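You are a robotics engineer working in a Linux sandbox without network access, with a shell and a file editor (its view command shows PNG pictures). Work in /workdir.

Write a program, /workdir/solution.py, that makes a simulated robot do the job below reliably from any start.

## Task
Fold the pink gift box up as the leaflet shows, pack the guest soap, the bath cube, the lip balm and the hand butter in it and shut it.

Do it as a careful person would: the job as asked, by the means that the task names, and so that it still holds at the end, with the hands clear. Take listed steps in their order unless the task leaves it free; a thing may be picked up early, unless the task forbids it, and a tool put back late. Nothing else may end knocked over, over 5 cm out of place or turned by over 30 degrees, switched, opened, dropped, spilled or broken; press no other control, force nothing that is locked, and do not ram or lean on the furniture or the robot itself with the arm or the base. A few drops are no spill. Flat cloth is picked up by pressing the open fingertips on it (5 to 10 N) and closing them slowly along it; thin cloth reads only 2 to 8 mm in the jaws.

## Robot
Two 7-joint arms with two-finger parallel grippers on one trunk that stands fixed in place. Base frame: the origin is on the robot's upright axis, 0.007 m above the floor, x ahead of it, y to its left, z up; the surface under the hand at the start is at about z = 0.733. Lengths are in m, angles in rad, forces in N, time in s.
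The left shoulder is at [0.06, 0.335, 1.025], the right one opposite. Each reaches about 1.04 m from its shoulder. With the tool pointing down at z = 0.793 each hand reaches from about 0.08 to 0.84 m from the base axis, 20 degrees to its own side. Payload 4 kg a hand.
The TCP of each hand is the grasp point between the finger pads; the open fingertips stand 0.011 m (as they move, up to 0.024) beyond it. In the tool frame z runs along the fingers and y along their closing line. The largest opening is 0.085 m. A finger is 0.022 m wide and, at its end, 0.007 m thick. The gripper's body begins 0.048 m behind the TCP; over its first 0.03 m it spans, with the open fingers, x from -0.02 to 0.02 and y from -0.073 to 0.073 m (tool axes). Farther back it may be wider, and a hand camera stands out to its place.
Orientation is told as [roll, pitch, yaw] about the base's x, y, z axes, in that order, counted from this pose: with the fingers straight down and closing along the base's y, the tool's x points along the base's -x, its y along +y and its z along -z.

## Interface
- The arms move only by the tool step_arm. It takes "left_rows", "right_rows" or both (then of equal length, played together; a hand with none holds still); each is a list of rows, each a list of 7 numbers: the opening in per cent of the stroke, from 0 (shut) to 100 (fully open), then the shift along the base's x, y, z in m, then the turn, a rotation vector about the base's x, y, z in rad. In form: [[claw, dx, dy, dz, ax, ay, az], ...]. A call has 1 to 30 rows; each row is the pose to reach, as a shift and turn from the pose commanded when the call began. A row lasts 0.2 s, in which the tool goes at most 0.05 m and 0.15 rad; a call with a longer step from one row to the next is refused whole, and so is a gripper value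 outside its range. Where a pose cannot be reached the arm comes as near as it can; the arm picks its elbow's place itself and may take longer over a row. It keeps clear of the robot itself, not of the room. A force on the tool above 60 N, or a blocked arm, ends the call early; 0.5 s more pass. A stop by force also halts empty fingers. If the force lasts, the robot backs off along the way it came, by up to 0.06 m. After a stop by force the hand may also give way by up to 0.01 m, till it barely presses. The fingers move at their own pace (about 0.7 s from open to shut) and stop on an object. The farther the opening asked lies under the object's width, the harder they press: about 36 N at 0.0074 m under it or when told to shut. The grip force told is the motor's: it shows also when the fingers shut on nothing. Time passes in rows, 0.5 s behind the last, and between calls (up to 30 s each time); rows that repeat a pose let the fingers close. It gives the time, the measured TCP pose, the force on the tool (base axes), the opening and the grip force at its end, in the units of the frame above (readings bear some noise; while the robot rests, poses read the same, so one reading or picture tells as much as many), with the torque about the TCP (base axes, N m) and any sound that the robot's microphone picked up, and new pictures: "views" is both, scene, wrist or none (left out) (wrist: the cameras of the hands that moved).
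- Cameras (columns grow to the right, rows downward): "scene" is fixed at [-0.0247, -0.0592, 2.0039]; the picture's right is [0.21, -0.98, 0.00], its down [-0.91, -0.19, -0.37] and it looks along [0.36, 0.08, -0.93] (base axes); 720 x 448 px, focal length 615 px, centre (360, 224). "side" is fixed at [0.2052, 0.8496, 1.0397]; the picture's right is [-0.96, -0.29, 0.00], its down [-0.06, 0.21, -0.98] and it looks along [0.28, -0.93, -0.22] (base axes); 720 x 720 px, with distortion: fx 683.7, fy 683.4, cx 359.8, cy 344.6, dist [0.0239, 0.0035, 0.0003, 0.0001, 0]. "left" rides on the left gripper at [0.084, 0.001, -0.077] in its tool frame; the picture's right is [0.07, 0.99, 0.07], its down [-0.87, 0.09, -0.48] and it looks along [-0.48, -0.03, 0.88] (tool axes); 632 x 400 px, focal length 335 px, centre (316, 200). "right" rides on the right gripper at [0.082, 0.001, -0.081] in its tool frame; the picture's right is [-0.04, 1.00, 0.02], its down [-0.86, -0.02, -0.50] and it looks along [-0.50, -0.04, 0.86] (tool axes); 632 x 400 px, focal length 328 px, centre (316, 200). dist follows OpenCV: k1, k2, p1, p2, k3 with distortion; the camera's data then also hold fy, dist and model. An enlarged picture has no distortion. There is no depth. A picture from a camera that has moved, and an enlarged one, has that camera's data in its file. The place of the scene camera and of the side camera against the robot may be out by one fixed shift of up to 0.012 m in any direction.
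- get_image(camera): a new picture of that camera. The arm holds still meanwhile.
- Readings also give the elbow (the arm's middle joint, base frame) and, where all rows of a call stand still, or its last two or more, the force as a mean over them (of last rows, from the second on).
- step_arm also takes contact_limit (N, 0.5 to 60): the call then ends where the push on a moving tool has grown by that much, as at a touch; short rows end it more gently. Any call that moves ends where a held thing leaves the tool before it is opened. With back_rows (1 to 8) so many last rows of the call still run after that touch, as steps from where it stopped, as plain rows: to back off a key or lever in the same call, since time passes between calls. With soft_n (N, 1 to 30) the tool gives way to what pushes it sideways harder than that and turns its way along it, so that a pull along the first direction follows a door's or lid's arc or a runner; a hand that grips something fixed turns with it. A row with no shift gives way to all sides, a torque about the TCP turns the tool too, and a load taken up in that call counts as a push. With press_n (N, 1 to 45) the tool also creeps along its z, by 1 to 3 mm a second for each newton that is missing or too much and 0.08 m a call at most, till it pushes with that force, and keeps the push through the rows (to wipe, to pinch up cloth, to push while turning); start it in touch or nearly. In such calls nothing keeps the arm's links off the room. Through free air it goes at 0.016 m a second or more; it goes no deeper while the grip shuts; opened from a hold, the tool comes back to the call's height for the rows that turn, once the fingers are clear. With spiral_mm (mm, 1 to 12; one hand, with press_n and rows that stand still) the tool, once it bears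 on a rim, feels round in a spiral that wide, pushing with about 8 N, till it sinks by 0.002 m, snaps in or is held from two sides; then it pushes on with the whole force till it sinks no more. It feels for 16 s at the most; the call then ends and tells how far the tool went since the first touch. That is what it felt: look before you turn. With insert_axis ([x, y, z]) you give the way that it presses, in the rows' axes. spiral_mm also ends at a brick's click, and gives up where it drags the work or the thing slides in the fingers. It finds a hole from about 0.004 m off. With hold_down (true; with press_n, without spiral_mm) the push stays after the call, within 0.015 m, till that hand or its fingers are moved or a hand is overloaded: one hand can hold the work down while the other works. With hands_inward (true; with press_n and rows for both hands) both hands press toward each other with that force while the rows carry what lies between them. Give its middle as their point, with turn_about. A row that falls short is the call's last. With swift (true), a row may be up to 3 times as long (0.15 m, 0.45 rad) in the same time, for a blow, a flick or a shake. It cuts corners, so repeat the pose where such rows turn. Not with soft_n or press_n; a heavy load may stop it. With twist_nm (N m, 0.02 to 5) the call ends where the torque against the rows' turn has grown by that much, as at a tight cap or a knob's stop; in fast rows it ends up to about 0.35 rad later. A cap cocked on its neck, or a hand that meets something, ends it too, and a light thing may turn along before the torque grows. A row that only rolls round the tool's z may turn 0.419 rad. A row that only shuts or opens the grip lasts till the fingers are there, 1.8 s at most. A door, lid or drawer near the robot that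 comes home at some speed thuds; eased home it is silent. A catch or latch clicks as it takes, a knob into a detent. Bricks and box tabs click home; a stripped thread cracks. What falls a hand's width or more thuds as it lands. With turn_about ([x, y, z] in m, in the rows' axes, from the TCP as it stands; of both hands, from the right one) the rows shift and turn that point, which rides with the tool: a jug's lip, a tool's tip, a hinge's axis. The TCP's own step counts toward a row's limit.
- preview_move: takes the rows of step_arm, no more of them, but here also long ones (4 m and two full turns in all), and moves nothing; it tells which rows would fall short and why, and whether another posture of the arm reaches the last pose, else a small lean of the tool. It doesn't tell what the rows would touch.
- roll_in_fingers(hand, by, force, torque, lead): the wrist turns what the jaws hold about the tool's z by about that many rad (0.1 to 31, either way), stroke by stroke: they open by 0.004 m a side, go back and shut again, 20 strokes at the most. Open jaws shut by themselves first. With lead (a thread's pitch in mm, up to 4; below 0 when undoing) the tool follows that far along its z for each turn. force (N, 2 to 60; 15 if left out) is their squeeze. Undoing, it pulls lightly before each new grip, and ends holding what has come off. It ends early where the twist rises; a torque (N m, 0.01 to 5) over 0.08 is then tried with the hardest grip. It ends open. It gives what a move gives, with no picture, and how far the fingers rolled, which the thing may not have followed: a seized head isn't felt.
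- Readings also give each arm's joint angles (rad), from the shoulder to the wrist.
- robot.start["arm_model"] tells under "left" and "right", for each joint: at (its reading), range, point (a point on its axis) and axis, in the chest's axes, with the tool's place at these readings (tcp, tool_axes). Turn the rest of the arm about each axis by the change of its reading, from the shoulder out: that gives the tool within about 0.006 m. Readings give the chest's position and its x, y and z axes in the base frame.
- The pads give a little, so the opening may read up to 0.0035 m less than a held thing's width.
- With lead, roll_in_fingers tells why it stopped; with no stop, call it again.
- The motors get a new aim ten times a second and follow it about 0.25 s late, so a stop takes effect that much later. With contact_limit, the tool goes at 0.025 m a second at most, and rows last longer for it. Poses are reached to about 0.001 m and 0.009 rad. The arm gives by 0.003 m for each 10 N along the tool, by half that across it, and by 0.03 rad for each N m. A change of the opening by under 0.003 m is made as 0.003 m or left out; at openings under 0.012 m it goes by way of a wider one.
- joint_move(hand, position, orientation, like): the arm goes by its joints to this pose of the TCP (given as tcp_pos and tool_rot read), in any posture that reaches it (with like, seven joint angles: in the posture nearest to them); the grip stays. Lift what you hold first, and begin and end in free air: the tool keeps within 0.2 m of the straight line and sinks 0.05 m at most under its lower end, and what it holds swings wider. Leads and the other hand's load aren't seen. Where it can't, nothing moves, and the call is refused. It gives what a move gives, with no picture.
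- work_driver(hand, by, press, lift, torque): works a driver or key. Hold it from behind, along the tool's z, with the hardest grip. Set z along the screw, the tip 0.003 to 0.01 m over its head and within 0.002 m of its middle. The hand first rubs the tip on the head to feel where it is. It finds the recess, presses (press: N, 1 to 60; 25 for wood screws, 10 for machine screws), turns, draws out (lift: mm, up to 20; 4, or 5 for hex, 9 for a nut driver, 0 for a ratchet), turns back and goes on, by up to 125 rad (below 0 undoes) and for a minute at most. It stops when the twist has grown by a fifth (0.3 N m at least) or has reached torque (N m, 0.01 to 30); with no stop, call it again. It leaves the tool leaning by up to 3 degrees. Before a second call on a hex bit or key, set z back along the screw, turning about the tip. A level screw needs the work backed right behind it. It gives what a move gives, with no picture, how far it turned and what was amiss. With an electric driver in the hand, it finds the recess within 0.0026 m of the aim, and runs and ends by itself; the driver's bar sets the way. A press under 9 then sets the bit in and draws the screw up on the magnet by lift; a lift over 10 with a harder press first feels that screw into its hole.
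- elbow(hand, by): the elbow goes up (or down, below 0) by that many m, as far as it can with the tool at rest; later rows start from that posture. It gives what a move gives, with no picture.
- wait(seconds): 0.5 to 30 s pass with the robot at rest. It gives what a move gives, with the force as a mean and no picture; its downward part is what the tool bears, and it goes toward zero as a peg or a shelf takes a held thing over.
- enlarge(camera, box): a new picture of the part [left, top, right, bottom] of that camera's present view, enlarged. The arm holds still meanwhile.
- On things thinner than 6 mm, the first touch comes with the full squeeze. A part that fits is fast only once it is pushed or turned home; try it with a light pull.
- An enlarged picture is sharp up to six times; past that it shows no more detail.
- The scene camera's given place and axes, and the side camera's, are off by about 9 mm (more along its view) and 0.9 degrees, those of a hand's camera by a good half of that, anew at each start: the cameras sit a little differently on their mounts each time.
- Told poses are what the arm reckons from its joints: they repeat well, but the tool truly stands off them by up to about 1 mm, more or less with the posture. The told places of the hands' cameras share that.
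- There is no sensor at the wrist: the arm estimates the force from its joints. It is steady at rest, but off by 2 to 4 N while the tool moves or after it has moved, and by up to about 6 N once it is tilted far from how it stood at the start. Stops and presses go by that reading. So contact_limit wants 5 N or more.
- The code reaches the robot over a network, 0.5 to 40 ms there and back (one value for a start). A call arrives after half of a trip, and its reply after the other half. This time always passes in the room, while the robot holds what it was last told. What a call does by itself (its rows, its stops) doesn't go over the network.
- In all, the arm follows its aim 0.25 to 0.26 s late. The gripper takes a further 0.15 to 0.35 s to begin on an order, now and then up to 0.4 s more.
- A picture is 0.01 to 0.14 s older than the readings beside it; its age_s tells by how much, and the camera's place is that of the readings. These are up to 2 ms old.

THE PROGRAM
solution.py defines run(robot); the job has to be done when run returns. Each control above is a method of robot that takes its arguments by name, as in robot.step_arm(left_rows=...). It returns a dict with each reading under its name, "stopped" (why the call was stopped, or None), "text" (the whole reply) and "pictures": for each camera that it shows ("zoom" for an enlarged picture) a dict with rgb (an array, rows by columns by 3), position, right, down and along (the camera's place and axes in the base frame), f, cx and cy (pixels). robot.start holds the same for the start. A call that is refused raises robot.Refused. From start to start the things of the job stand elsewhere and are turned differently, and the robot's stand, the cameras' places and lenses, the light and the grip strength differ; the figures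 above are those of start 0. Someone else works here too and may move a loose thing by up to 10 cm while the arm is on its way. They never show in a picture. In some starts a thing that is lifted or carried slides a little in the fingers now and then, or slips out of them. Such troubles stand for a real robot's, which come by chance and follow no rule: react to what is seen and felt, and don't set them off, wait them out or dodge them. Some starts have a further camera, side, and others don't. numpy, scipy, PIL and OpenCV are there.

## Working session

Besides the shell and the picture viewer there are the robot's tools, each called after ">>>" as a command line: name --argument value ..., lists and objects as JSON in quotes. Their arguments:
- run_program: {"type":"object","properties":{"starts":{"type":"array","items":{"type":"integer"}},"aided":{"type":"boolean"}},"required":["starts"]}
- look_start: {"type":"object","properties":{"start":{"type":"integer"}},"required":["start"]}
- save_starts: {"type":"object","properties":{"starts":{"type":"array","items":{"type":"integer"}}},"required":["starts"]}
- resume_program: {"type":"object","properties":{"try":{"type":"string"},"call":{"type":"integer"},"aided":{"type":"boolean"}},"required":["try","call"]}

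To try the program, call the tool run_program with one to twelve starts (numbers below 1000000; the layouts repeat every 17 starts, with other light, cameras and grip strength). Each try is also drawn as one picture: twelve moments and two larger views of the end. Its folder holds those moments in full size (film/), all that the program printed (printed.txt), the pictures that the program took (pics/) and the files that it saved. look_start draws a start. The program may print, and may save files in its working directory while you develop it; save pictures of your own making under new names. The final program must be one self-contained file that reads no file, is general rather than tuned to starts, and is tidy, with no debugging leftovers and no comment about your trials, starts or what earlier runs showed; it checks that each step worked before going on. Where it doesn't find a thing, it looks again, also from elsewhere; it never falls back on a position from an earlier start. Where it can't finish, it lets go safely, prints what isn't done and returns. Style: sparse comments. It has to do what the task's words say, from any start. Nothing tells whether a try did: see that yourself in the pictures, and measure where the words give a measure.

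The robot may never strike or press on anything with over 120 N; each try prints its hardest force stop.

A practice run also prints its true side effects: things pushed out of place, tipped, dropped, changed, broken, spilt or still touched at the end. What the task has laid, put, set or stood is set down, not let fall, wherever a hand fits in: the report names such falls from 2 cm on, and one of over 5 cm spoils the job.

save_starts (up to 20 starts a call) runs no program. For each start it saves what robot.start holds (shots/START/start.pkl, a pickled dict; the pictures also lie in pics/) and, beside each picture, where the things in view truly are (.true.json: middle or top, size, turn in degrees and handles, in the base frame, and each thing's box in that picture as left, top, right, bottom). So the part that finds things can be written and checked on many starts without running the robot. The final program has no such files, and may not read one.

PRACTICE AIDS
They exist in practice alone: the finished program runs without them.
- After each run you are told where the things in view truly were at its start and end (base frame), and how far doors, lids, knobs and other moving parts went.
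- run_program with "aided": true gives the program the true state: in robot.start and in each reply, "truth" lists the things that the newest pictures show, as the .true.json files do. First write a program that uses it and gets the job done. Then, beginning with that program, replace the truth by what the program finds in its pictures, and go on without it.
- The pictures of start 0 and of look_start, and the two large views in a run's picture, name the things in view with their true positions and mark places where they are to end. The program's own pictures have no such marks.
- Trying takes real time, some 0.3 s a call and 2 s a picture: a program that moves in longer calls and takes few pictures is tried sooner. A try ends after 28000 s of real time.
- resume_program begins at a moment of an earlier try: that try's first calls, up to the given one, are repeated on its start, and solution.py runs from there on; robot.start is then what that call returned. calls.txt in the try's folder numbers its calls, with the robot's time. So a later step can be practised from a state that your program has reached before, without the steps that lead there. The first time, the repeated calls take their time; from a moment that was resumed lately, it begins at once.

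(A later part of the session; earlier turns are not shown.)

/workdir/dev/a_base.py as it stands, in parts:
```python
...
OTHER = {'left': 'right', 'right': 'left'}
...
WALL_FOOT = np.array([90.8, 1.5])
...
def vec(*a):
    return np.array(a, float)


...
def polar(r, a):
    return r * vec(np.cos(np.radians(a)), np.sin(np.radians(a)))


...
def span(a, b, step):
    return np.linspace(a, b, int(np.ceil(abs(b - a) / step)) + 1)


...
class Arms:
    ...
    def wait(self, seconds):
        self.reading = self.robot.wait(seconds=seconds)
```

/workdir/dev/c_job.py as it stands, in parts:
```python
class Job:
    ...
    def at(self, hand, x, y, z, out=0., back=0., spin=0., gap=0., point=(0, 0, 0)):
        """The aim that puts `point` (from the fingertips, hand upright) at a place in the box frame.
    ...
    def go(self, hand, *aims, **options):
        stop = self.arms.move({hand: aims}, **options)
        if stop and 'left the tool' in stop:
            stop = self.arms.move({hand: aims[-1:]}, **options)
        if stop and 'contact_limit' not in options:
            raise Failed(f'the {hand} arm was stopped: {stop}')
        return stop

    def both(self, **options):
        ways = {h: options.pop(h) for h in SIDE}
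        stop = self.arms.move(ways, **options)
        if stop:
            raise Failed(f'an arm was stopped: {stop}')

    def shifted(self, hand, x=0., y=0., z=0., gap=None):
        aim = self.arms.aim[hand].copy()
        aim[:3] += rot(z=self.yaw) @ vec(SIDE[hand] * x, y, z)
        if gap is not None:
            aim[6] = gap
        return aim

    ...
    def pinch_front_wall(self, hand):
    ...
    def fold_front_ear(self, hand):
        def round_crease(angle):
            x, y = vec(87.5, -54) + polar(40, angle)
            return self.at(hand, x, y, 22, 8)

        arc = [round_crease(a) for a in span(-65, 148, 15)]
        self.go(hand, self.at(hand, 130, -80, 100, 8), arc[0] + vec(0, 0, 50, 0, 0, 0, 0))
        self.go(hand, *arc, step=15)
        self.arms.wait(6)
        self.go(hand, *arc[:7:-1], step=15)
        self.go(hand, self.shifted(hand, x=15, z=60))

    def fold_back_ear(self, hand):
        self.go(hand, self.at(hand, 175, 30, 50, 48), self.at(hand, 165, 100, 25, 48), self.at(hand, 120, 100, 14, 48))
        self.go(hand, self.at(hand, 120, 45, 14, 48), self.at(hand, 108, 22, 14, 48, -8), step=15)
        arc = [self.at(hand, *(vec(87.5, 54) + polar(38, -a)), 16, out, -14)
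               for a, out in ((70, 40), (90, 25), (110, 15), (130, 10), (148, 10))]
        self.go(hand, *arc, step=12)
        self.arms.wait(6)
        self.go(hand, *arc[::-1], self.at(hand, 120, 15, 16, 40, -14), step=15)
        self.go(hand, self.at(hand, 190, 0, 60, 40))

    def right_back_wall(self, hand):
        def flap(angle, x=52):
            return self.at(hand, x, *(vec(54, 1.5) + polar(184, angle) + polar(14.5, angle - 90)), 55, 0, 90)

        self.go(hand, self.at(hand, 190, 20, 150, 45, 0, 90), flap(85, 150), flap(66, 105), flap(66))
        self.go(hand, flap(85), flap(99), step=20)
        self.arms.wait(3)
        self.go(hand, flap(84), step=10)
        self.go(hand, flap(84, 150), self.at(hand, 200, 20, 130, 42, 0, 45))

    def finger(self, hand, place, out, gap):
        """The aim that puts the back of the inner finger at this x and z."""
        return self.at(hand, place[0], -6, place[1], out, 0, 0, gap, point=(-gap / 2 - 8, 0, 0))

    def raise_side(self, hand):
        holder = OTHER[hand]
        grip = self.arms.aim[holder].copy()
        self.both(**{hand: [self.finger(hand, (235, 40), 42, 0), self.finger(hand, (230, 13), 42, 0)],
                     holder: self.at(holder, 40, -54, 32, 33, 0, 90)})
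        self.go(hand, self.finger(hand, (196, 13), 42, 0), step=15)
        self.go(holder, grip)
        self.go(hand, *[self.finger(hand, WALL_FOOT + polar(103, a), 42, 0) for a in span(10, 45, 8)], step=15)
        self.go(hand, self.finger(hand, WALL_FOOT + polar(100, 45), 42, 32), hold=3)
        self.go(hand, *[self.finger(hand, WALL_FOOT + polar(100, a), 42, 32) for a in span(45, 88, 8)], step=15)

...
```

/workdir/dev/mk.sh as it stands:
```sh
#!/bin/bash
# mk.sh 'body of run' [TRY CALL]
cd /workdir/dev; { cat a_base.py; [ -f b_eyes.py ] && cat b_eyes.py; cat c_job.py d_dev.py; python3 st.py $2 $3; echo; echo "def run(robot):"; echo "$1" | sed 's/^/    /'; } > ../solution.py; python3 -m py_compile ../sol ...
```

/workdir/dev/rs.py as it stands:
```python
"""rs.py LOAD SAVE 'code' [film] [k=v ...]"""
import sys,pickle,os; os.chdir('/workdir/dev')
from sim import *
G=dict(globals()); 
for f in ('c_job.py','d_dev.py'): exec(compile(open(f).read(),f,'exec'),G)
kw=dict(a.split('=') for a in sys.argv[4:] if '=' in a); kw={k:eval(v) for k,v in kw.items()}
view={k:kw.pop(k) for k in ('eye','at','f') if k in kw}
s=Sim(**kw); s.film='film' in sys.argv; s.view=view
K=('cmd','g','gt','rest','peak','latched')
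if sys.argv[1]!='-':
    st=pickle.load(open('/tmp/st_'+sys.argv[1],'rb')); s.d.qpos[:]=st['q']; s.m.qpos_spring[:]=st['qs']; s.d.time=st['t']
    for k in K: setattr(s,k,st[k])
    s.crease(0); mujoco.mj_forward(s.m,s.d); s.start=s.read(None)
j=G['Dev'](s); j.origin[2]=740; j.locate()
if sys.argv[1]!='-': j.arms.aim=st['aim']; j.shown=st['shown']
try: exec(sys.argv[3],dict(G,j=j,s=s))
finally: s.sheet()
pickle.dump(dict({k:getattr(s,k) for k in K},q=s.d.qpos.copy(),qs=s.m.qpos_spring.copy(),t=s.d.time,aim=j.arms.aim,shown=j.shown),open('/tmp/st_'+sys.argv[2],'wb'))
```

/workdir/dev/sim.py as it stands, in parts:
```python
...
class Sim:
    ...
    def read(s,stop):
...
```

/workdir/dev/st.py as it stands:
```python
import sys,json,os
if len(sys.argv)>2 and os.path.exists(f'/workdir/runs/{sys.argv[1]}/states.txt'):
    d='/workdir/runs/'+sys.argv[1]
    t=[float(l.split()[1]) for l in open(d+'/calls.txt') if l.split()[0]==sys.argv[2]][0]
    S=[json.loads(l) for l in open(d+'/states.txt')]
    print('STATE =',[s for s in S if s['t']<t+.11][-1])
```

>>> resume_program --try "022_start0" --call 66 --aided true

```text
start 0: the program ran to its end; ended at 181 s after 23 calls; force stops 0; side effects: gift box front is still touched; gift box right inner is still touched; picture: runs/029_start0/film.png
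truly, at the start (base frame, m): pink gift box middle [0.401, 0.168, 0.735], turned -143.0 degrees; guest soap middle [0.443, -0.129, 0.747], turned 4.0 degrees; pink gift box inside top [0.404, 0.165, 0.736], turned -143.0 degrees; bath cube middle [0.348, -0.189, 0.749], turned -96.0 degrees; lip balm middle [0.353, -0.122, 0.747], turned -90.0 degrees; hand butter middle [0.437, -0.191, 0.748], turned -90.0 degrees; pink gift box back wall middle [0.452, 0.102, 0.735], turned to -0.0 degrees (shut 90.0, open 0.0); gift tray middle [0.395, -0.156, 0.739], turned -90.0 degrees; pink gift box lid middle [0.502, 0.037, 0.735], turned to -0.0 degrees (shut 90.0, open 0.0); pink gift box left back ear middle [0.539, 0.171, 0.735], turned to 0.0 degrees (shut 90.0, open 0.0); pink gift box right back ear middle [0.363, 0.035, 0.735], turned to 0.0 degrees (shut 90.0, open 0.0); pink gift box left outer wall middle [0.497, 0.241, 0.735], turned to -0.0 degrees (shut 90.0, open 0.0); pink gift box right outer wall middle [0.306, 0.095, 0.735], turned to -0.0 degrees (shut 90.0, open 0.0); pink gift box left lid wing middle [0.582, 0.098, 0.735], turned to 0.0 degrees (shut 90.0, open 0.0); pink gift box front wall middle [0.351, 0.233, 0.735], turned to 0.0 degrees (shut 90.0, open 0.0); pink gift box tuck flap middle [0.549, -0.024, 0.735], turned to -0.0 degrees (shut 90.0, open 0.0)
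truly, at the end (base frame, m): pink gift box middle [0.386, 0.193, 0.735], turned -94.0 degrees; guest soap middle [0.443, -0.129, 0.747], turned 4.0 degrees; pink gift box inside top [0.39, 0.193, 0.736], turned -94.0 degrees; bath cube middle [0.348, -0.189, 0.749], turned -96.0 degrees; lip balm middle [0.353, -0.122, 0.747], turned -90.0 degrees; hand butter middle [0.437, -0.191, 0.748], turned -90.0 degrees; pink gift box right inner wall middle [0.38, 0.088, 0.81], turned to 23.4 degrees (shut 90.0, open 0.0); pink gift box front wall middle [0.332, 0.196, 0.764], turned to 89.8 degrees (shut 90.0, open 0.0); pink gift box left front ear middle [0.335, 0.307, 0.762], turned to -12.3 degrees (shut 90.0, open 0.0); pink gift box right lid wing middle [0.437, 0.089, 0.846], turned to 0.1 degrees (shut 90.0, open 0.0); pink gift box right wall top middle [0.378, 0.069, 0.785], turned to 53.6 degrees (shut 90.0, open 0.0); pink gift box right front ear middle [0.35, 0.107, 0.763], turned to 89.0 degrees (shut 90.0, open 0.0); pink gift box right outer wall middle [0.379, 0.085, 0.758], turned to 53.4 degrees (shut 90.0, open 0.0); pink gift box right back ear middle [0.412, 0.103, 0.763], turned to 89.0 degrees (shut 90.0, open 0.0); pink gift box left outer wall middle [0.394, 0.313, 0.735], turned to 0.7 degrees (shut 90.0, open 0.0); pink gift box lid middle [0.444, 0.189, 0.845], turned to 1.2 degrees (shut 90.0, open 0.0)
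truly, parts that move: pink gift box back wall turns from 90 (shut) to 0 (open) degrees: -0 at the start, -0 to 92.6 on the way, 87.5 at the end; pink gift box lid turns from 90 (shut) to 0 (open) degrees: -0 at the start, -0 to 5.4 on the way, 1.2 at the end; pink gift box left back ear turns from 90 (shut) to 0 (open) degrees: 0 at the start, -16.8 to 0 on the way, -16.8 at the end; pink gift box right back ear turns from 90 (shut) to 0 (open) degrees: 0 at the start, -16.8 to 159.2 on the way, 89 at the end; pink gift box left outer wall turns from 90 (shut) to 0 (open) degrees: -0 at the start, -0.1 to 3.9 on the way, 0.7 at the end; pink gift box right outer wall turns from 90 (shut) to 0 (open) degrees: -0 at the start, -0 to 90.5 on the way, 53.4 at the end; pink gift box left lid wing turns from 90 (shut) to 0 (open) degrees: 0 at the start, 0 to 0.1 on the way, 0.1 at the end; pink gift box front wall turns from 90 (shut) to 0 (open) degrees: 0 at the start, 0 to 92.6 on the way, 89.8 at the end
142.2 k_wall Re[2 -0 1]F[2 -2 -0] fw=90 lfe=-12 bw=78 rbe=94 rfe=98 lbe=-17
144.8 k_wall box[0 0 3 0 3] fw=93 bw=93 l=5
148.3 k_wall box[0 0 3 0 3]
149.8 k_wall fw=90 bw=90 l=2
154.0 e_side Le[-0 -0 -2]F[1 3 -0] Lgap2.9 box[0 -1 11 0 5] fw=88 low=4
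155.1 e_side box[0 0 11 0 5] row=2
156.3 e_side Le[0 0 0]F[-0 -0 6] riw=5 rwt=6 low=1 row=10
158.2 e_side riw=7 rwt=8 row=41
159.5 e_side row=43
161.4 e_side row=83
163.5 l_side riw=10 rwt=92 row=87
169.0 l_side rwt=94
169.9 l_side Re[-0 -0 3]F[0 -0 4] fw=90 riw=31 rwt=99 row=90
170.8 l_side Re[-0 -0 2]F[1 -0 4] riw=50 rfe=95
172.6 l_side Re[-1 -2 1]F[-3 -2 1] Rgap20.0 box[2 0 1 0 0] riw=74 rwt=90 row=89 rbe=89 rfe=89
174.2 l_side Rgap17.9 box[2 0 2 0 0] riw=83 rwt=84
175.6 l_side Re[-1 -0 16]F[7 -6 28] Rgap17.9
176.9 l_side riw=77 rwt=88
177.8 l_side riw=44 rwt=56 row=51
179.1 l_side Re[2 -0 2]F[1 -1 4] Rgap11.7 riw=38 rwt=62 row=46
180.8 l_side Re[9 1 2]F[11 0 7] Rgap12.0 box[-4 1 1 1 0] riw=22 rwt=106 row=21 bw=88
181.5 l_side Re[2 0 0]F[2 -1 2] Rgap7.3 box[-2 -0 1 0 0] riw=23 rwt=54 row=53
```

```bash
cd /workdir && grep -E " (170.8|149.8|161.4) " runs/029_start0/calls.txt; cat > /tmp/t1.py <<'E'
h="right"
def jaws(z,gap,out): return j.at(h,93,-6,z+37,out,gap=gap,point=(gap/2,0,37))
j.go(h,jaws(14,36,-8),step=6)
for g,o in ((30,-6.5),(24,-4.5),(18,-2),(13,0)): j.go(h,jaws(14,g,o),hold=1)
j.go(h,jaws(14,9,0),hold=5)
j.go(h,jaws(5,9,0),step=3)
j.go(h,j.at(h,87,-6,10,gap=30),hold=3)
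E
dev/mk.sh "j=Dev(robot)
$(cat /tmp/t1.py)
j.note(robot.get_image(camera='right')); j.log({})" 029_start0 81
```

```text
70 149.8 s step_arm
77 161.4 s step_arm
81 170.8 s step_arm
```

>>> resume_program --try "029_start0" --call 81 --aided true

```text
start 0: the program ran to its end; ended at 183 s after 10 calls; force stops 0; side effects: gift box front is still touched; picture: runs/030_start0/film.png
truly, at the start (base frame, m): pink gift box middle [0.401, 0.168, 0.735], turned -143.0 degrees; guest soap middle [0.443, -0.129, 0.747], turned 4.0 degrees; pink gift box inside top [0.404, 0.165, 0.736], turned -143.0 degrees; bath cube middle [0.348, -0.189, 0.749], turned -96.0 degrees; lip balm middle [0.353, -0.122, 0.747], turned -90.0 degrees; hand butter middle [0.437, -0.191, 0.748], turned -90.0 degrees; pink gift box back wall middle [0.452, 0.102, 0.735], turned to -0.0 degrees (shut 90.0, open 0.0); gift tray middle [0.395, -0.156, 0.739], turned -90.0 degrees; pink gift box lid middle [0.502, 0.037, 0.735], turned to -0.0 degrees (shut 90.0, open 0.0); pink gift box left back ear middle [0.539, 0.171, 0.735], turned to 0.0 degrees (shut 90.0, open 0.0); pink gift box right back ear middle [0.363, 0.035, 0.735], turned to 0.0 degrees (shut 90.0, open 0.0); pink gift box left outer wall middle [0.497, 0.241, 0.735], turned to -0.0 degrees (shut 90.0, open 0.0); pink gift box right outer wall middle [0.306, 0.095, 0.735], turned to -0.0 degrees (shut 90.0, open 0.0); pink gift box left lid wing middle [0.582, 0.098, 0.735], turned to 0.0 degrees (shut 90.0, open 0.0); pink gift box front wall middle [0.351, 0.233, 0.735], turned to 0.0 degrees (shut 90.0, open 0.0); pink gift box tuck flap middle [0.549, -0.024, 0.735], turned to -0.0 degrees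 (shut 90.0, open 0.0)
truly, at the end (base frame, m): pink gift box middle [0.387, 0.191, 0.735], turned -94.0 degrees; guest soap middle [0.443, -0.129, 0.747], turned 4.0 degrees; pink gift box inside top [0.391, 0.19, 0.736], turned -94.0 degrees; bath cube middle [0.348, -0.189, 0.749], turned -96.0 degrees; lip balm middle [0.353, -0.122, 0.747], turned -90.0 degrees; hand butter middle [0.437, -0.191, 0.748], turned -90.0 degrees; pink gift box right inner wall middle [0.381, 0.107, 0.765], turned to 96.8 degrees (shut 90.0, open 0.0); pink gift box right outer wall middle [0.381, 0.1, 0.764], turned to 89.6 degrees (shut 90.0, open 0.0); pink gift box right front ear middle [0.351, 0.105, 0.763], turned to 89.5 degrees (shut 90.0, open 0.0); pink gift box right wall top middle [0.381, 0.103, 0.793], turned to 82.5 degrees (shut 90.0, open 0.0); pink gift box front wall middle [0.333, 0.194, 0.764], turned to 89.8 degrees (shut 90.0, open 0.0); pink gift box left front ear middle [0.335, 0.305, 0.762], turned to -12.3 degrees (shut 90.0, open 0.0); pink gift box left outer wall middle [0.394, 0.31, 0.735], turned to 0.8 degrees (shut 90.0, open 0.0); pink gift box right lid wing middle [0.437, 0.086, 0.846], turned to 0.1 degrees (shut 90.0, open 0.0); pink gift box back wall middle [0.442, 0.187, 0.764], turned to 88.2 degrees (shut 90.0, open 0.0); pink gift box left wall top middle [0.397, 0.343, 0.736], turned to 0.7 degrees (shut 90.0, open 0.0)
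truly, parts that move: pink gift box back wall turns from 90 (shut) to 0 (open) degrees: -0 at the start, -0 to 92.6 on the way, 88.2 at the end; pink gift box lid turns from 90 (shut) to 0 (open) degrees: -0 at the start, -0 to 5.4 on the way, 1.3 at the end; pink gift box left back ear turns from 90 (shut) to 0 (open) degrees: 0 at the start, -16.8 to 0 on the way, -16.8 at the end; pink gift box right back ear turns from 90 (shut) to 0 (open) degrees: 0 at the start, 0 to 93.6 on the way, 89.5 at the end; pink gift box left outer wall turns from 90 (shut) to 0 (open) degrees: -0 at the start, -0 to 3.9 on the way, 0.8 at the end; pink gift box right outer wall turns from 90 (shut) to 0 (open) degrees: -0 at the start, -0 to 90.5 on the way, 89.6 at the end; pink gift box left lid wing turns from 90 (shut) to 0 (open) degrees: 0 at the start, 0 to 0.1 on the way, 0.1 at the end; pink gift box front wall turns from 90 (shut) to 0 (open) degrees: 0 at the start, 0 to 92.6 on the way, 89.8 at the end
171.9 run riw=58 rbe=91 rfe=92
173.3 run riw=64 rwt=96 rfe=90
174.2 run riw=82 rwt=84 rbe=90
175.1 run riw=95 rwt=75
176.1 run riw=104 rwt=70
178.1 run riw=99 rwt=81 bw=88 heard: click, click stopped in row 6 (right hand): the held thing left the tool; the commanded pose is now the measured one
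181.4 run riw=97 rwt=82
```

```bash
cd /workdir && python3 - <<'E'
s=open('dev/c_job.py').read()
i=s.index("    def raise_side(self, hand):")
s=s[:i]+'''    def lift_side(self, hand):
        """Gets a finger under the side panel, which the other hand tips up by the front wall."""
        holder = OTHER[hand]
        grip = self.arms.aim[holder].copy()
        self.both(**{hand: [self.finger(hand, (235, 40), 42, 0), self.finger(hand, (230, 13), 42, 0)],
                     holder: self.at(holder, 40, -54, 33, 33, 0, 90)})
        self.go(hand, self.finger(hand, (196, 13), 42, 0), step=15)
        self.go(holder, grip)
        self.go(hand, *self.sweep(hand, 10, 45, 0), step=15)

    def sweep(self, hand, start, end, gap):
        return [self.finger(hand, WALL_FOOT + polar(101, a), 42, gap) for a in span(start, end, 8)]

    def roll_side(self, hand):
        def jaws(z, gap, out):
            return self.at(hand, 93, -6, z + 37, out, gap=gap, point=(gap / 2, 0, 37))

        self.go(hand, *self.sweep(hand, 45, 88, 32), step=15)
        over = ((105, 41, 36), (120, 39, 30), (140, 37, 24), (160, 34, 16), (184, 32, 10))
        self.go(hand, *[self.finger(hand, vec(87, 59.4) + polar(r, a), out, 32) for a, r, out in over], step=10)
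        self.arms.wait(6)
        self.go(hand, self.finger(hand, (54, 40), 3, 32), self.finger(hand, (54, 26), 0, 32), jaws(14, 36, -8), step=7)
        for gap, out in ((30, -6.5), (24, -4.5), (18, -2), (13, 0)):
            self.go(hand, jaws(14, gap, out), hold=1)
        self.go(hand, jaws(14, 9, 0), hold=5)
        self.go(hand, jaws(6, 9, 0), step=3)
        self.go(hand, self.at(hand, 87, -6, 10, gap=30), hold=3)
        self.go(hand, self.at(hand, 87, -6, 75, gap=30))

    def press_wall(self, hand, out=15, y=-6):
        self.go(hand, self.at(hand, 87, y, 73, out, point=(5, 0, 0)), hold=2)
        self.go(hand, self.at(hand, 87, y, 52, out, point=(5, 0, 0)), step=5)

    def let_front_wall_go(self, hand):
        self.go(hand, self.shifted(hand, z=3, gap=30), hold=3)
        self.go(hand, self.at(hand, 70, -54, 85, 28, 0, 90, 30), self.at(hand, 150, -60, 160, 28, 0, 60, 0))

    def fold_sides(self):
        self.both(left=[self.shifted('left', z=80)], right=self.at('right', 180, -40, 150, 30))
        for hand in ('right', 'left'):
            self.pinch_front_wall(OTHER[hand])
            self.fold_front_ear(hand)
            self.fold_back_ear(hand)
            if hand == 'right':
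                self.let_front_wall_go('left')
        self.right_back_wall('left')
        self.lift_side('left')
        self.go('left', *self.sweep('left', 45, 93, 0), *self.sweep('left', 85, 30, 0), step=15)
        self.go('left', self.finger('left', (215, 70), 35, 0), self.at('left', 190, -50, 170, 28, 0, 60))
        self.let_front_wall_go('right')
        self.pinch_front_wall('left')
        self.lift_side('right')
        self.roll_side('right')
        self.press_wall('right')
        self.let_front_wall_go('left')
        self.go('left', self.finger('left', (225, 130), 35, 0), self.finger('left', (215, 55), 42, 0))
        self.go('left', *self.sweep('left', 25, 45, 0), step=15)
        self.roll_side('left')
        self.press_wall('left')
'''
open('dev/c_job.py','w').write(s)
E
cd dev; python3 rs.py b b2 'i=s.N.index("back wall"); s.rest[i]=np.radians(89); s.wait(2); j.log({})' ; python3 rs.py b2 e 'j.fold_sides()' | sed 's/[LR]pad.fw:[0-9]*//; s/[lr][fb]e.[lr][a-z]*:[0-9]*//g; s/  */ /g' | grep -v '^[0-9.]* [a-z_]* | $'
```

```text
58.2 odule> | Lpad/low:27 Lbak/lwt:13 Lbak/liw:2
61.1 _sides bw=85 | Lpad/low:23 Lbak/lwt:11 Lbak/liw:2
66.6 t_wall Lgap2.3 fw=90 bw=88 | 
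67.3 t_wall Le[-0 0 1]F[-0 0 4] Lgap2.4 | 
72.9 nt_ear rfe=166 | Rbak/rfe:4 Rpad/rfe:0
73.5 nt_ear | Rbak/rfe:1
75.6 nt_ear rfe=98 | Rbak/rfe:1
80.6 ck_ear Re[8 13 3]F[9 15 8] box[-5 -13 3 -2 1] bw=108 rbe=21 row=-6 rwt=5 | Rbak/rbe:1 Rpad/rbe:21 
82.9 ck_ear box[-3 1 0 0 0] bw=76 rlG=69 rbe=157 row=-0 rwt=0 | Rpad/rbe:26 Rcpl/rlG:32 Rbak/rbe:18 Rdrv/rlG:5 Rbody/rlG:6
83.5 ck_ear box[-2 1 0 0 0] | Rpad/rbe:2
85.8 ck_ear box[-2 -0 0 0 0] bw=84 rbe=93 | Rbody/rlG:1 Rpad/rbe:2 Rbak/rbe:1
86.7 ck_ear box[-2 -0 0 0 0] | 
88.0 all_go box[-2 -0 0 0 0] | 
89.7 all_go box[-2 -0 0 0 0] | 
95.4 t_wall Rgap2.4 bw=87 | 
96.1 t_wall Re[-0 -0 2]F[0 -0 4] Rgap2.4 | 
102.7 nt_ear lfe=167 | Lbak/lfe:3
103.3 nt_ear | Lbak/lfe:1
105.4 nt_ear lfe=99 | Lbak/lfe:1
108.6 ck_ear bw=88 | 
110.3 ck_ear Le[-2 6 1]F[-3 7 2] box[2 -7 0 2 0] bw=92 rlG=68 lbe=58 | Lbak/lbe:10 Lpad/lbe:11 Rdrv/rlG:1 
112.6 ck_ear box[1 2 0 -0 0] bw=84 lbe=161 | Lbak/lbe:5 Lpad/lbe:2
113.2 ck_ear | Lpad/lbe:2
115.5 ck_ear lbe=95 | Lpad/lbe:2 Lbak/lbe:1
122.2 k_wall bw=97 l=2 rlG=65 | Lbak/tf:2 Rdrv/rlG:0 Rbody/rlG:1
122.5 k_wall | Lbak/tf:0 Rbody/rlG:1
124.0 k_wall bw=95 l=1 | Lbak/tf:0
128.2 t_side Rgap2.4 box[-1 -0 13 -0 6] fw=87 rbe=92 row=2 | 
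129.3 t_side box[1 -0 12 -0 6] low=2 | Lbak/liw:1
130.0 t_side Rgap2.4 fw=90 low=10 lwt=6 liw=5 row=0 | Lbak/liw:1
131.7 t_side bw=93 low=41 | Lbak/liw:2
135.2 _sides box[1 0 2 -0 1] low=34 lwt=1 liw=1 | Lbak/liw:22 liw/llG:19
140.5 all_go box[5 0 0 0 0] bw=90 rlG=60 | 
144.8 t_wall Lgap2.3 bw=88 low=31 | 
145.5 t_wall Le[-0 0 2]F[-0 0 4] Lgap2.4 | 
147.8 t_side Lgap2.3 box[1 -0 11 0 6] fw=86 lbe=93 | 
148.9 t_side box[1 -0 11 -0 6] row=2 | Rbak/riw:3
149.6 t_side Lgap2.4 fw=90 row=9 rwt=6 riw=5 | Rbak/riw:3
151.3 t_side bw=90 row=43 | Rbak/riw:3
153.4 l_side rlG=74 row=83 | Rbak/riw:2 riw/rlG:1
155.5 l_side Re[1 -0 4]F[1 -0 10] box[-2 -1 0 0 0] bw=81 l=4 rlG=72 row=86 rwt=88 riw=10 | riw/rlG:7 Rbak/riw:12 Rpad/riw:9 Rbody/rlG:5 
156.1 l_side box[-2 -0 0 0 0] | Rbody/rlG:6 Rpad/riw:5
158.2 l_side rfe=91 l=-0 rlG=70 rbe=89 row=89 rwt=85 riw=73 | Rbody/rlG:26 Rpad/riw:7 Rpad/row:1
159.1 l_side rlG=68 riw=77 | Rpad/row:4 Rpad/riw:2 Rbody/rlG:1
160.0 l_side riw=81 | Rpad/row:5 Rpad/riw:4 Rbody/rlG:0
160.9 l_side rlG=65 riw=85 | Rpad/row:4 Rpad/riw:3 Rwrist/rlG:0
161.8 l_side rlG=61 riw=89 | Rpad/row:4 Rpad/riw:3 Rwrist/rlG:0 
163.5 l_side rfe=90 bw=83 rwt=90 riw=90 | Rpad/row:4 Rpad/riw:3 Rwrist/rlG:0 heard: click, click
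164.6 l_side Re[-0 -1 5]F[-0 -2 13] l=3 rlG=59 | Rwrist/rlG:14 Rpad/row:2 Rpad/riw:4 
165.9 l_side Re[1 -1 3]F[1 -2 7] | Rwrist/rlG:13 Rpad/riw:0
166.8 l_side l=-0 rlG=60 | 
169.6 s_wall Re[-0 -0 9]F[-0 -0 23] row=90 | Rpad/rwt:25 
170.9 all_go bw=85 | Rpad/rwt:25
172.6 all_go | Rpad/rwt:27
175.1 _sides box[-0 -2 0 -0 0] | Rpad/rwt:27
176.8 _sides box[-0 -2 0 -0 0] fw=89 low=47 | Rpad/rwt:25 Lbak/liw:1
178.9 l_side box[-0 -2 2 -0 1] low=83 lwt=5 liw=5 | Lbak/liw:1 Rpad/rwt:25
181.0 l_side Le[0 -0 2]F[0 -0 4] box[0 -2 0 -0 0] low=88 lwt=92 liw=9 | Lbak/liw:1 Rpad/rwt:24 Lpad/liw:5 
181.6 l_side box[0 -2 0 -0 0] lfe=97 | Lpad/liw:4 Rpad/rwt:23 
183.7 l_side box[0 -3 0 -0 0] lfe=90 bw=86 lbe=90 low=89 lwt=95 liw=62 | Lpad/liw:6 Rpad/rwt:26 Lpad/low:3 Llnk/low:2
184.6 l_side box[0 -3 0 -0 0] liw=67 | Lpad/low:5 Llnk/low:2 Lpad/liw:2 Rpad/rwt:24
185.5 l_side box[0 -3 0 -0 0] liw=71 | Lpad/low:6 Rpad/rwt:25 Lpad/liw:4 
186.4 l_side box[-0 -3 0 -0 0] liw=76 | Lpad/low:6 Lpad/liw:3 Rpad/rwt:23 
187.3 l_side box[-0 -3 0 -0 0] liw=81 | Lpad/low:5 Lpad/liw:3 Rpad/rwt:24
189.0 l_side box[-0 -3 0 -0 0] lwt=90 liw=90 | Lpad/low:5 Lpad/liw:3 Rpad/rwt:26 heard: click, click
190.1 l_side box[-0 -3 0 -0 0] | Lpad/low:4 Lpad/liw:5 Rpad/rwt:27 
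191.4 l_side box[-0 -3 0 -0 0] | Rpad/rwt:27 
192.3 l_side box[-0 -3 0 -0 0] | Rpad/rwt:27 
193.6 s_wall box[-0 -3 0 -0 0] | Rpad/rwt:26
195.1 s_wall Le[0 -0 9]F[1 -0 24] box[-0 -4 0 -0 0] | Rpad/rwt:25 Lpad/lwt:24 
```

```bash
cd /workdir && python3 - <<'E'
s=open('dev/c_job.py').read()
i=s.index("    def right_back_wall(self, hand):"); k=s.index("    def finger(self")
s=s[:i]+'''    def right_back_wall(self, hand):
        """Stands the back wall upright again with the tuck flap between the open fingers."""
        def fork(y, x=52):
            return self.at(hand, x, y, 184, 55, 0, 90, 80)

        self.go(hand, self.at(hand, 190, 20, 150, 45, 0, 90, 80), fork(72, 150), fork(72, 100))
        self.go(hand, fork(72), fork(-14), step=20)
        self.arms.wait(3)
        self.go(hand, fork(20), step=8)
        self.go(hand, fork(80), fork(90), fork(94), fork(97), step=25)
        self.go(hand, fork(75), fork(75, 150), self.at(hand, 200, 20, 130, 42, 0, 45))

'''+s[k:]
s=s.replace("self.at(hand, 165, 100, 25, 48), self.at(hand, 120, 100, 14, 48))","self.at(hand, 165, 100, 25, 48, 12), self.at(hand, 122, 100, 14, 48, 12))")
s=s.replace("self.go(hand, self.at(hand, 120, 45, 14, 48), self.at(hand, 108, 22, 14, 48, -8), step=15)","self.go(hand, self.at(hand, 122, 45, 14, 48, 12), self.at(hand, 108, 22, 14, 48, -8), step=15)")
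open('dev/c_job.py','w').write(s)
E
cat > dev/flt.sh <<'E'
sed 's/[LR]pad.fw:[0-9]*//; s/ [lr][fb]e.[lr][a-z]*:[0-9]\b//g; s/ [A-Za-z]*\/[A-Za-z]*:[0-3]\b//g; s/  */ /g' | grep -v '^[0-9.]* [a-z_>]* \(box[^]]*] \)\?| *$'
E
cd dev;  python3 rs.py b2 e 'j.fold_sides()' | sh flt.sh | head -42; ./mk.sh 'j=Dev(robot); j.locate(); j.go("left",j.shifted("left",z=24))
for h in SIDE: j.arms.aim[h][:6]=j.arms.measured(h)[:6]
j.fold_sides()'
```

```text
61.1 _sides bw=85 | Lpad/low:23 Lbak/lwt:11
66.6 t_wall Lgap2.3 fw=90 bw=88 | 
67.3 t_wall Le[-0 0 1]F[-0 0 4] Lgap2.4 | 
72.9 nt_ear rfe=166 | Rbak/rfe:4
75.6 nt_ear rfe=98 | 
80.6 ck_ear Re[8 12 4]F[10 14 9] box[-6 -12 2 -2 1] bw=102 rbe=26 row=-5 rwt=4 | Rpad/rbe:26 rbe/row:23
82.9 ck_ear box[-2 1 0 0 0] bw=76 rlG=65 rbe=158 row=-0 rwt=0 | lbe/low:17 rbe/row:23 Rpad/rbe:18 Rbak/rbe:26 Rcpl/rlG:27 Rbody/rlG:6
85.8 ck_ear box[-2 -0 0 0 0] bw=84 rbe=94 | 
95.4 t_wall Rgap2.4 bw=87 | 
96.1 t_wall Re[0 -0 2]F[0 -0 4] Rgap2.4 | 
102.7 nt_ear lfe=167 | Lbak/lfe:4
105.4 nt_ear lfe=99 | 
108.4 ck_ear bw=89 | 
110.3 ck_ear Le[-2 4 1]F[-2 4 1] box[2 -4 0 1 0] bw=91 lbe=63 | Lpad/lbe:10 lbe/low:13 Lbak/lbe:11
112.6 ck_ear bw=84 lbe=161 | Lbak/lbe:4
115.5 ck_ear lbe=95 | 
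122.0 k_wall bw=97 l=2 | 
122.3 k_wall rbe=92 | 
123.8 k_wall bw=95 l=1 | 
125.5 k_wall bw=89 | 
129.9 t_side Rgap2.4 box[-1 0 13 -0 6] fw=87 row=2 | 
131.0 t_side box[0 -0 12 -0 6] low=2 | Lbak/liw:4
131.7 t_side Rgap2.4 fw=90 low=10 lwt=5 liw=5 row=0 | 
133.4 t_side low=41 | 
136.9 _sides lwt=1 liw=1 | 
146.5 t_wall Lgap2.2 low=39 | 
147.2 t_wall Le[-0 0 2]F[-0 0 4] Lgap2.4 | 
149.5 t_side Lgap2.3 box[2 -0 11 0 6] fw=86 rlG=64 lbe=94 | 
150.6 t_side box[1 -0 11 -0 6] row=2 | 
151.3 t_side Lgap2.4 fw=90 row=9 rwt=6 riw=5 | 
153.0 t_side row=43 | 
155.1 l_side rlG=74 row=82 | 
157.2 l_side Re[-0 -0 2]F[0 -0 4] box[-2 -1 0 0 0] bw=84 rlG=65 row=87 rwt=92 riw=10 | riw/rlG:8 Rbak/riw:13 Rpad/riw:11
157.8 l_side box[-2 -1 0 0 0] | Rpad/riw:4
159.9 l_side rfe=92 l=-2 rbe=90 row=89 rwt=94 riw=64 | Rbody/rlG:5 rbe/riw:10 Rpad/riw:6
160.8 l_side rlG=61 riw=69 | Rpad/row:5
161.7 l_side riw=73 | Rpad/row:4
162.6 l_side rlG=59 riw=77 | Rpad/row:4
163.5 l_side rfe=90 rlG=57 riw=82 | Rpad/row:4
165.2 l_side l=-0 rwt=90 riw=90 | Rpad/row:4 heard: click, click
166.3 l_side Re[-0 -1 5]F[-0 -2 12] l=5 | Rwrist/rlG:13 Rpad/riw:4
167.6 l_side Re[1 -1 2]F[1 -1 6] rlG=55 | Rwrist/rlG:10
```

```bash
cd /workdir && python3 - <<'E'
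s=open('dev/c_job.py').read()
i=s.index("    def fold_back_ear(self, hand):"); k=s.index("        arc = [self.at(hand, *(vec(87.5, 54)")
s=s[:i]+'''    def fold_back_ear(self, hand):
        push = [self.at(hand, *(vec(87.5, 55) + polar(42, -a)), np.interp(a, (0, 50), (18, 22)), 52, 5, point=(-6.5, -11, 0))
                for a in span(-40, 50, 15)]
        self.go(hand, self.at(hand, 175, 30, 50, 48), self.at(hand, 165, 100, 25, 52, 5), push[0])
        self.go(hand, *push, self.at(hand, 110, 21, 17, 48, -8), step=15)
'''+s[k:]
open('dev/c_job.py','w').write(s)
E
cd dev; python3 rs.py b2 b3 'j.verbose=False; j.both(left=[j.shifted("left", z=80)], right=j.at("right", 180, -40, 150, 30)); j.pinch_front_wall("left"); j.fold_front_ear("right")'; for o in "muc=.5" "muc=.9"; do for r in 89 93; do echo $o $r; python3 rs.py b3 x "s.rest[s.N.index('back wall')]=np.radians($r); s.peak[s.N.index('right back ear')]=.7; j.fold_back_ear('right')" $o | sh flt.sh; done; done
```

```text
muc=.5 89
81.0 ck_ear bw=91 rbe=68 | 
83.3 ck_ear box[-1 2 0 0 0] bw=84 rbe=161 | Rbak/rbe:5
86.2 ck_ear rbe=95 | 
muc=.5 93
81.0 ck_ear bw=91 rbe=68 | 
83.3 ck_ear box[-1 2 0 0 0] bw=87 rbe=161 | Rbak/rbe:5
86.2 ck_ear bw=89 rbe=96 | 
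muc=.9 89
81.0 ck_ear bw=91 rbe=68 | 
83.3 ck_ear box[-1 2 0 0 0] bw=85 rbe=161 | Rbak/rbe:13
86.2 ck_ear rbe=95 | 
muc=.9 93
81.0 ck_ear Re[2 2 -0]F[2 2 0] box[-1 -2 1 -0 1] bw=92 rbe=65 | Rbak/rbe:7
83.3 ck_ear box[-1 2 0 0 0] bw=87 rbe=162 | rbe/row:10 Rbak/rbe:16
86.2 ck_ear bw=89 rbe=96 | 
```

```bash
cd /workdir/dev; sed -i 's/(130, 10), (148, 10))/(130, 10), (143, 10))/; s/span(-65, 148, 15)/span(-65, 140, 15)/' c_job.py; python3 rs.py b2 e 'j.fold_sides()' | sh flt.sh | grep -E "F\[|rlG|llG|click" ; ./mk.sh 'j=Dev(robot); j.locate(); j.go("left",j.shifted("left",z=24))
for h in SIDE: j.arms.aim[h][:6]=j.arms.measured(h)[:6]
j.fold_sides()'
```

```text
67.3 t_wall Le[-0 0 1]F[-0 0 4] Lgap2.4 | 
96.1 t_wall Re[0 -0 2]F[0 -0 4] Rgap2.4 | 
147.2 t_wall Le[-0 0 2]F[-0 0 4] Lgap2.3 | 
157.2 l_side Re[0 -0 1]F[0 -0 4] row=86 rwt=93 riw=10 | Rpad/riw:4 Rpad/row:18
165.2 l_side rbe=90 rwt=90 riw=90 | Rpad/row:4 heard: click, click
171.3 s_wall Re[-0 -0 9]F[-0 -0 23] | Rpad/rwt:24
182.7 l_side Le[0 -0 2]F[0 -0 4] box[0 -3 0 -0 0] low=88 lwt=92 liw=9 | Rpad/rwt:25 Lpad/liw:5
190.7 l_side box[-0 -3 0 -0 0] lwt=90 liw=90 | Lpad/low:5 Rpad/rwt:23 heard: click, click
196.8 s_wall Le[0 -0 9]F[1 -0 24] box[-0 -4 0 -0 0] | Rpad/rwt:23 Lpad/lwt:24
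```

>>> resume_program --try "021_start0" --call 45 --aided true

```text
start 0: the program ran to its end; ended at 283 s after 89 calls; force stops 0; side effects: gift box right roll is still touched; gift box left roll is still touched; picture: runs/031_start0/film.png
truly, at the start (base frame, m): pink gift box middle [0.401, 0.168, 0.735], turned -143.0 degrees; guest soap middle [0.443, -0.129, 0.747], turned 4.0 degrees; pink gift box inside top [0.404, 0.165, 0.736], turned -143.0 degrees; bath cube middle [0.348, -0.189, 0.749], turned -96.0 degrees; lip balm middle [0.353, -0.122, 0.747], turned -90.0 degrees; hand butter middle [0.437, -0.191, 0.748], turned -90.0 degrees; pink gift box back wall middle [0.452, 0.102, 0.735], turned to -0.0 degrees (shut 90.0, open 0.0); gift tray middle [0.395, -0.156, 0.739], turned -90.0 degrees; pink gift box lid middle [0.502, 0.037, 0.735], turned to -0.0 degrees (shut 90.0, open 0.0); pink gift box left back ear middle [0.539, 0.171, 0.735], turned to 0.0 degrees (shut 90.0, open 0.0); pink gift box right back ear middle [0.363, 0.035, 0.735], turned to 0.0 degrees (shut 90.0, open 0.0); pink gift box left outer wall middle [0.497, 0.241, 0.735], turned to -0.0 degrees (shut 90.0, open 0.0); pink gift box right outer wall middle [0.306, 0.095, 0.735], turned to -0.0 degrees (shut 90.0, open 0.0); pink gift box left lid wing middle [0.582, 0.098, 0.735], turned to 0.0 degrees (shut 90.0, open 0.0); pink gift box front wall middle [0.351, 0.233, 0.735], turned to 0.0 degrees (shut 90.0, open 0.0); pink gift box tuck flap middle [0.549, -0.024, 0.735], turned to -0.0 degrees (shut 90.0, open 0.0)
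truly, at the end (base frame, m): pink gift box middle [0.386, 0.192, 0.735], turned -94.0 degrees; guest soap middle [0.443, -0.129, 0.747], turned 4.0 degrees; pink gift box inside top [0.39, 0.192, 0.736], turned -94.0 degrees; bath cube middle [0.348, -0.189, 0.749], turned -96.0 degrees; lip balm middle [0.353, -0.122, 0.747], turned -90.0 degrees; hand butter middle [0.437, -0.191, 0.748], turned -90.0 degrees; pink gift box left wall top middle [0.391, 0.279, 0.793], turned to 93.3 degrees (shut 90.0, open 0.0); pink gift box right wall top middle [0.38, 0.105, 0.793], turned to 91.9 degrees (shut 90.0, open 0.0); pink gift box left outer wall middle [0.392, 0.282, 0.764], turned to 90.4 degrees (shut 90.0, open 0.0); pink gift box left inner wall middle [0.391, 0.276, 0.764], turned to 87.1 degrees (shut 90.0, open 0.0); pink gift box right inner wall middle [0.38, 0.108, 0.764], turned to 88.5 degrees (shut 90.0, open 0.0); pink gift box right outer wall middle [0.38, 0.101, 0.764], turned to 90.0 degrees (shut 90.0, open 0.0); pink gift box left front ear middle [0.361, 0.281, 0.762], turned to 90.0 degrees (shut 90.0, open 0.0); pink gift box right front ear middle [0.35, 0.107, 0.762], turned to 90.0 degrees (shut 90.0, open 0.0); pink gift box left back ear middle [0.422, 0.277, 0.763], turned to 90.0 degrees (shut 90.0, open 0.0); pink gift box right back ear middle [0.41, 0.103, 0.763], turned to 90.0 degrees (shut 90.0, open 0.0)
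truly, parts that move: pink gift box back wall turns from 90 (shut) to 0 (open) degrees: -0 at the start, -0 to 92.5 on the way, 88.1 at the end; pink gift box lid turns from 90 (shut) to 0 (open) degrees: -0 at the start, -0 to 7.5 on the way, 0.7 at the end; pink gift box left back ear turns from 90 (shut) to 0 (open) degrees: 0 at the start, -16.8 to 155.9 on the way, 90 at the end; pink gift box right back ear turns from 90 (shut) to 0 (open) degrees: 0 at the start, -16.8 to 154.2 on the way, 90 at the end; pink gift box left outer wall turns from 90 (shut) to 0 (open) degrees: -0 at the start, -0.1 to 90.4 on the way, 90.4 at the end; pink gift box right outer wall turns from 90 (shut) to 0 (open) degrees: -0 at the start, -0 to 90.4 on the way, 90 at the end; pink gift box left lid wing turns from 90 (shut) to 0 (open) degrees: 0 at the start, 0 to 0.1 on the way, 0.1 at the end; pink gift box front wall turns from 90 (shut) to 0 (open) degrees: 0 at the start, 0 to 91.4 on the way, 90 at the end
94.9 run Le[0 -0 -14]F[1 1 -2] lfe=-12 lbe=-17 fw=84 bw=89 l=2
97.8 _sides rfe=-12
103.5 t_wall Lgap2.9 fw=90
104.2 t_wall Le[-0 0 2]F[-2 3 5] Lgap2.9
106.3 nt_ear bw=87
110.4 nt_ear rfe=160 rbe=-17
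116.9 nt_ear bw=86
119.5 nt_ear rfe=94
126.7 ck_ear rbe=68
129.2 ck_ear box[-1 2 1 0 0] bw=80 rbe=154
135.7 ck_ear bw=78
138.2 ck_ear rbe=90
141.5 all_go fw=86
149.1 t_wall Rgap2.9 fw=90
149.8 t_wall Rgap2.9
156.2 nt_ear lfe=157
164.6 nt_ear lfe=93
169.9 ck_ear lbe=67
172.2 ck_ear box[2 1 1 0 0] lbe=156 bw=81
178.8 ck_ear bw=78
181.1 ck_ear lbe=92
187.7 k_wall Le[-0 1 0]F[-2 4 1] box[0 -1 2 0 2] fw=91 bw=92 l=8
191.2 k_wall box[1 -1 2 0 2]
192.7 k_wall fw=90 bw=90 l=2
194.4 k_wall bw=88
198.8 t_side Rgap2.9 box[-2 -1 13 0 6] fw=87 row=4
199.9 t_side Le[-0 0 0]F[-1 4 -2] box[-1 -1 14 0 6] low=2
200.6 t_side Re[-1 -1 2]F[1 -2 2] Rgap2.9 lwt=5 liw=4 low=10 fw=90 row=1
202.3 t_side Le[-0 0 0]F[-2 4 -1] box[0 0 2 0 1] lwt=8 liw=7 low=40
205.8 _sides lwt=1 liw=1 low=38
209.4 all_go fw=87
215.6 t_wall Lgap2.9 fw=90
216.3 t_wall Le[-0 0 2]F[2 3 1] Lgap2.9
218.6 t_side Le[-0 0 -0]F[-1 4 -2] Lgap2.9 box[2 0 12 0 6] fw=86 bw=86
219.7 t_side box[2 0 12 0 6] row=2
220.4 t_side Le[-0 1 2]F[-1 4 4] Lgap2.9 fw=90 riw=5 row=10 rwt=6
222.1 t_side riw=7 row=41 rwt=8
224.2 l_side riw=5 row=83 rwt=6
226.3 l_side Re[-0 -2 1]F[-0 -1 4] riw=10 row=89 rwt=89
232.8 l_side riw=8 rwt=93
234.9 l_side rfe=90 riw=58 rwt=98
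236.3 l_side riw=64 rwt=96
237.7 l_side riw=84 rwt=81
239.1 l_side riw=97 rwt=74
240.5 l_side Rgap14.8 riw=101 rwt=72
243.1 l_side rwt=80 heard: click, click stopped in row 6 (right hand): the held thing left the tool; the commanded pose is now the measured one
245.9 l_side Re[0 1 2]F[1 0 4] riw=99
250.9 s_wall Re[-2 0 8]F[1 -2 14] riw=92 rwt=88
252.2 all_go low=36
253.9 all_go bw=88 rwt=90
256.4 _sides riw=90
258.1 _sides low=48
260.2 l_side lwt=4 liw=4 low=84
262.4 l_side lwt=92 liw=10 low=87
268.9 l_side liw=9
271.0 l_side Le[-0 0 2]F[-1 -1 2] lwt=98 liw=58 low=89 lfe=90 lbe=90
271.9 l_side liw=62
273.3 l_side Le[-0 0 2]F[-1 1 1] lwt=81 liw=84 rwt=91
274.2 l_side Lgap16.4 lwt=72 liw=100 riw=88
275.6 l_side liw=102
277.3 l_side liw=109
278.4 l_side Le[0 1 7]F[-1 -3 14] lwt=81 liw=99 heard: click, click
283.4 s_wall Le[1 0 7]F[-1 -2 15] lwt=93 liw=87 low=90
```

```bash
cd /workdir && cat >> dev/c_job.py <<'E'

    def on_lid(self, lid, flap, along, off=0.):
        """y and z of the place `along` the tuck flap from its crease and `off` its middle, outward."""
        turn = self.angle['back wall'] + lid
        hinge = vec(54, 1.5) + polar(58, self.angle['back wall'])
        return hinge + polar(104.3, turn) + polar(along, turn + flap) + polar(off, turn + flap - 90)

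    def fold_tuck_flap(self, goal=135):
        def grip(flap, x=58, gap=0, lid=2):
            return self.at('right', x, *self.on_lid(lid, flap, 36), 90, 0, 360 - self.angle['back wall'] - lid - flap, gap)

        self.go('right', self.at('right', 170, -20, 170, 40, 0, 90, 40), self.at('right', 170, 20, 200, 70, 0, 200, 40), grip(0, 150, 40))
        self.go('right', grip(0, gap=40), step=25)
        self.go('right', grip(0, gap=6), hold=4)
        self.go('right', *[grip(a, gap=6) for a in span(0, goal + 7, 8)])
        self.arms.wait(6)
        self.go('right', *[grip(a, gap=6) for a in span(goal, .58 * goal, 8)])
        self.go('right', grip(.58 * goal, gap=20), hold=2)
        self.go('right', grip(.58 * goal, 160, 20), step=25)
        self.go('right', self.at('right', 170, 40, 170, 60, 0, 90, 56))

    def fold_wing(self, hand, gap=14):
        def fork(angle, radius=41):
            x, y = vec(79.5, 57) + polar(radius, -angle)
            back = np.interp(angle, (30, 60, 90), (13, 6.5, 0))
            return self.at(hand, x, y, 110, 60, 0, 90, 56, point=(-11, -28 - back, 0))

        self.go(hand, self.at(hand, 160, 110, 130, 60, 0, 90, 56), fork(-20))
        self.go(hand, *[fork(a) for a in span(-20, 135, 12)], step=15)
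        self.go(hand, self.at(hand, 50, 59, 110, 60, 0, 90, gap, point=(-11, gap / 2, 0)), hold=3, step=5)
        self.arms.wait(6)
        self.go(hand, fork(135), hold=2)
        self.go(hand, fork(110), fork(85), self.at(hand, 150, 40, 130, 60, 0, 90, 56), step=15)
E
cd dev; python3 rs.py e f 'j.locate(); j.both(left=j.shifted("left",z=22),right=j.shifted("right",z=30)); j.press_wall("left",25,-35); j.locate(); j.fold_tuck_flap(); j.fold_wing("right"); j.go("left",j.shifted("left",z=40,x=40)); j.go("right",j.at("right",130,-35,110,30,0,20)); j.press_wall("right",25,-35); j.go("left",j.at("left",170,0,150,50,0,70,56)); j.fold_wing("left")' film| sh flt.sh
```

```text
197.5 odule> | Lpad/lwt:12 Rpad/rwt:8
200.3 s_wall Le[0 -0 9]F[0 -0 24] | Lpad/lwt:28
208.3 k_flap Rrot[0 -0 360] | Lpad/lwt:29
209.6 k_flap Rrot[0 -0 360] | Lpad/lwt:30
211.1 k_flap Rrot[0 -0 360] | Lpad/lwt:29
215.4 k_flap box[-2 1 0 3 0] fw=87 bw=85 l=6 tf=130 rlG=-11 | Lpad/lwt:36 Rpad/tf:16 Rcpl/rlG:5 Rknu/rlG:4
216.0 k_flap box[-2 1 0 4 0] rlG=-10 | Rpad/tf:10 Lpad/lwt:29
218.3 k_flap box[-2 0 0 4 0] bw=89 l=1 tf=81 rlG=-1 | Rpad/tf:10 Lpad/lwt:32
219.4 k_flap box[-2 -1 0 4 0] bw=90 tf=77 | Lpad/lwt:32
220.9 k_flap box[-2 -2 0 4 0] | Lpad/lwt:35
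224.0 k_flap box[-2 -5 0 4 0] | Lpad/lwt:35
225.3 d_wing box[-2 -6 -0 4 0] | Lpad/lwt:31
228.6 d_wing Re[3 -0 1]F[3 -0 2] box[-1 -7 2 4 1] bw=87 rlG=129 | Lpad/lwt:35 Rpad/rlG:4 Rbak/rlG:6
229.9 d_wing Re[3 -0 1]F[4 -0 2] box[-1 -8 0 4 0] rlG=154 | Rpad/rlG:6 Lpad/lwt:31 Rpad/l:7
230.5 d_wing box[-1 -8 1 4 0] bw=86 | Rpad/l:4 Rpad/rlG:4 Lpad/lwt:28
231.6 d_wing box[-1 -9 2 4 1] bw=84 rlG=126 | Rpad/rlG:4 Lpad/lwt:35
233.9 d_wing box[-1 -11 0 4 0] bw=87 rlG=91 | Lpad/lwt:33
234.8 odule> box[-2 -11 0 4 0] | Lpad/lwt:23
240.3 s_wall Re[-0 -1 9]F[-0 -1 24] box[-2 -11 0 4 0] | Rpad/rwt:26
242.6 odule> box[-2 -15 0 5 0] bw=91 | Rpad/rwt:31
244.1 d_wing box[-2 -17 0 5 0] | Rpad/rwt:32
247.4 d_wing Le[-4 1 1]F[-5 2 1] box[2 -26 0 9 0] l=8 tf=74 llG=14 | Rpad/rwt:32 Lbak/llG:17 Rcpl/tf:5 Rdrv/tf:12 Lknu/llG:11
248.7 d_wing box[2 -27 0 9 0] l=2 llG=11 | Rpad/rwt:32
249.3 d_wing box[2 -28 0 10 0] | Rpad/rwt:33
250.4 d_wing box[1 -32 0 11 0] l=4 | Rpad/rwt:31
252.7 d_wing box[1 -34 0 12 0] l=1 | Rpad/rwt:31
```

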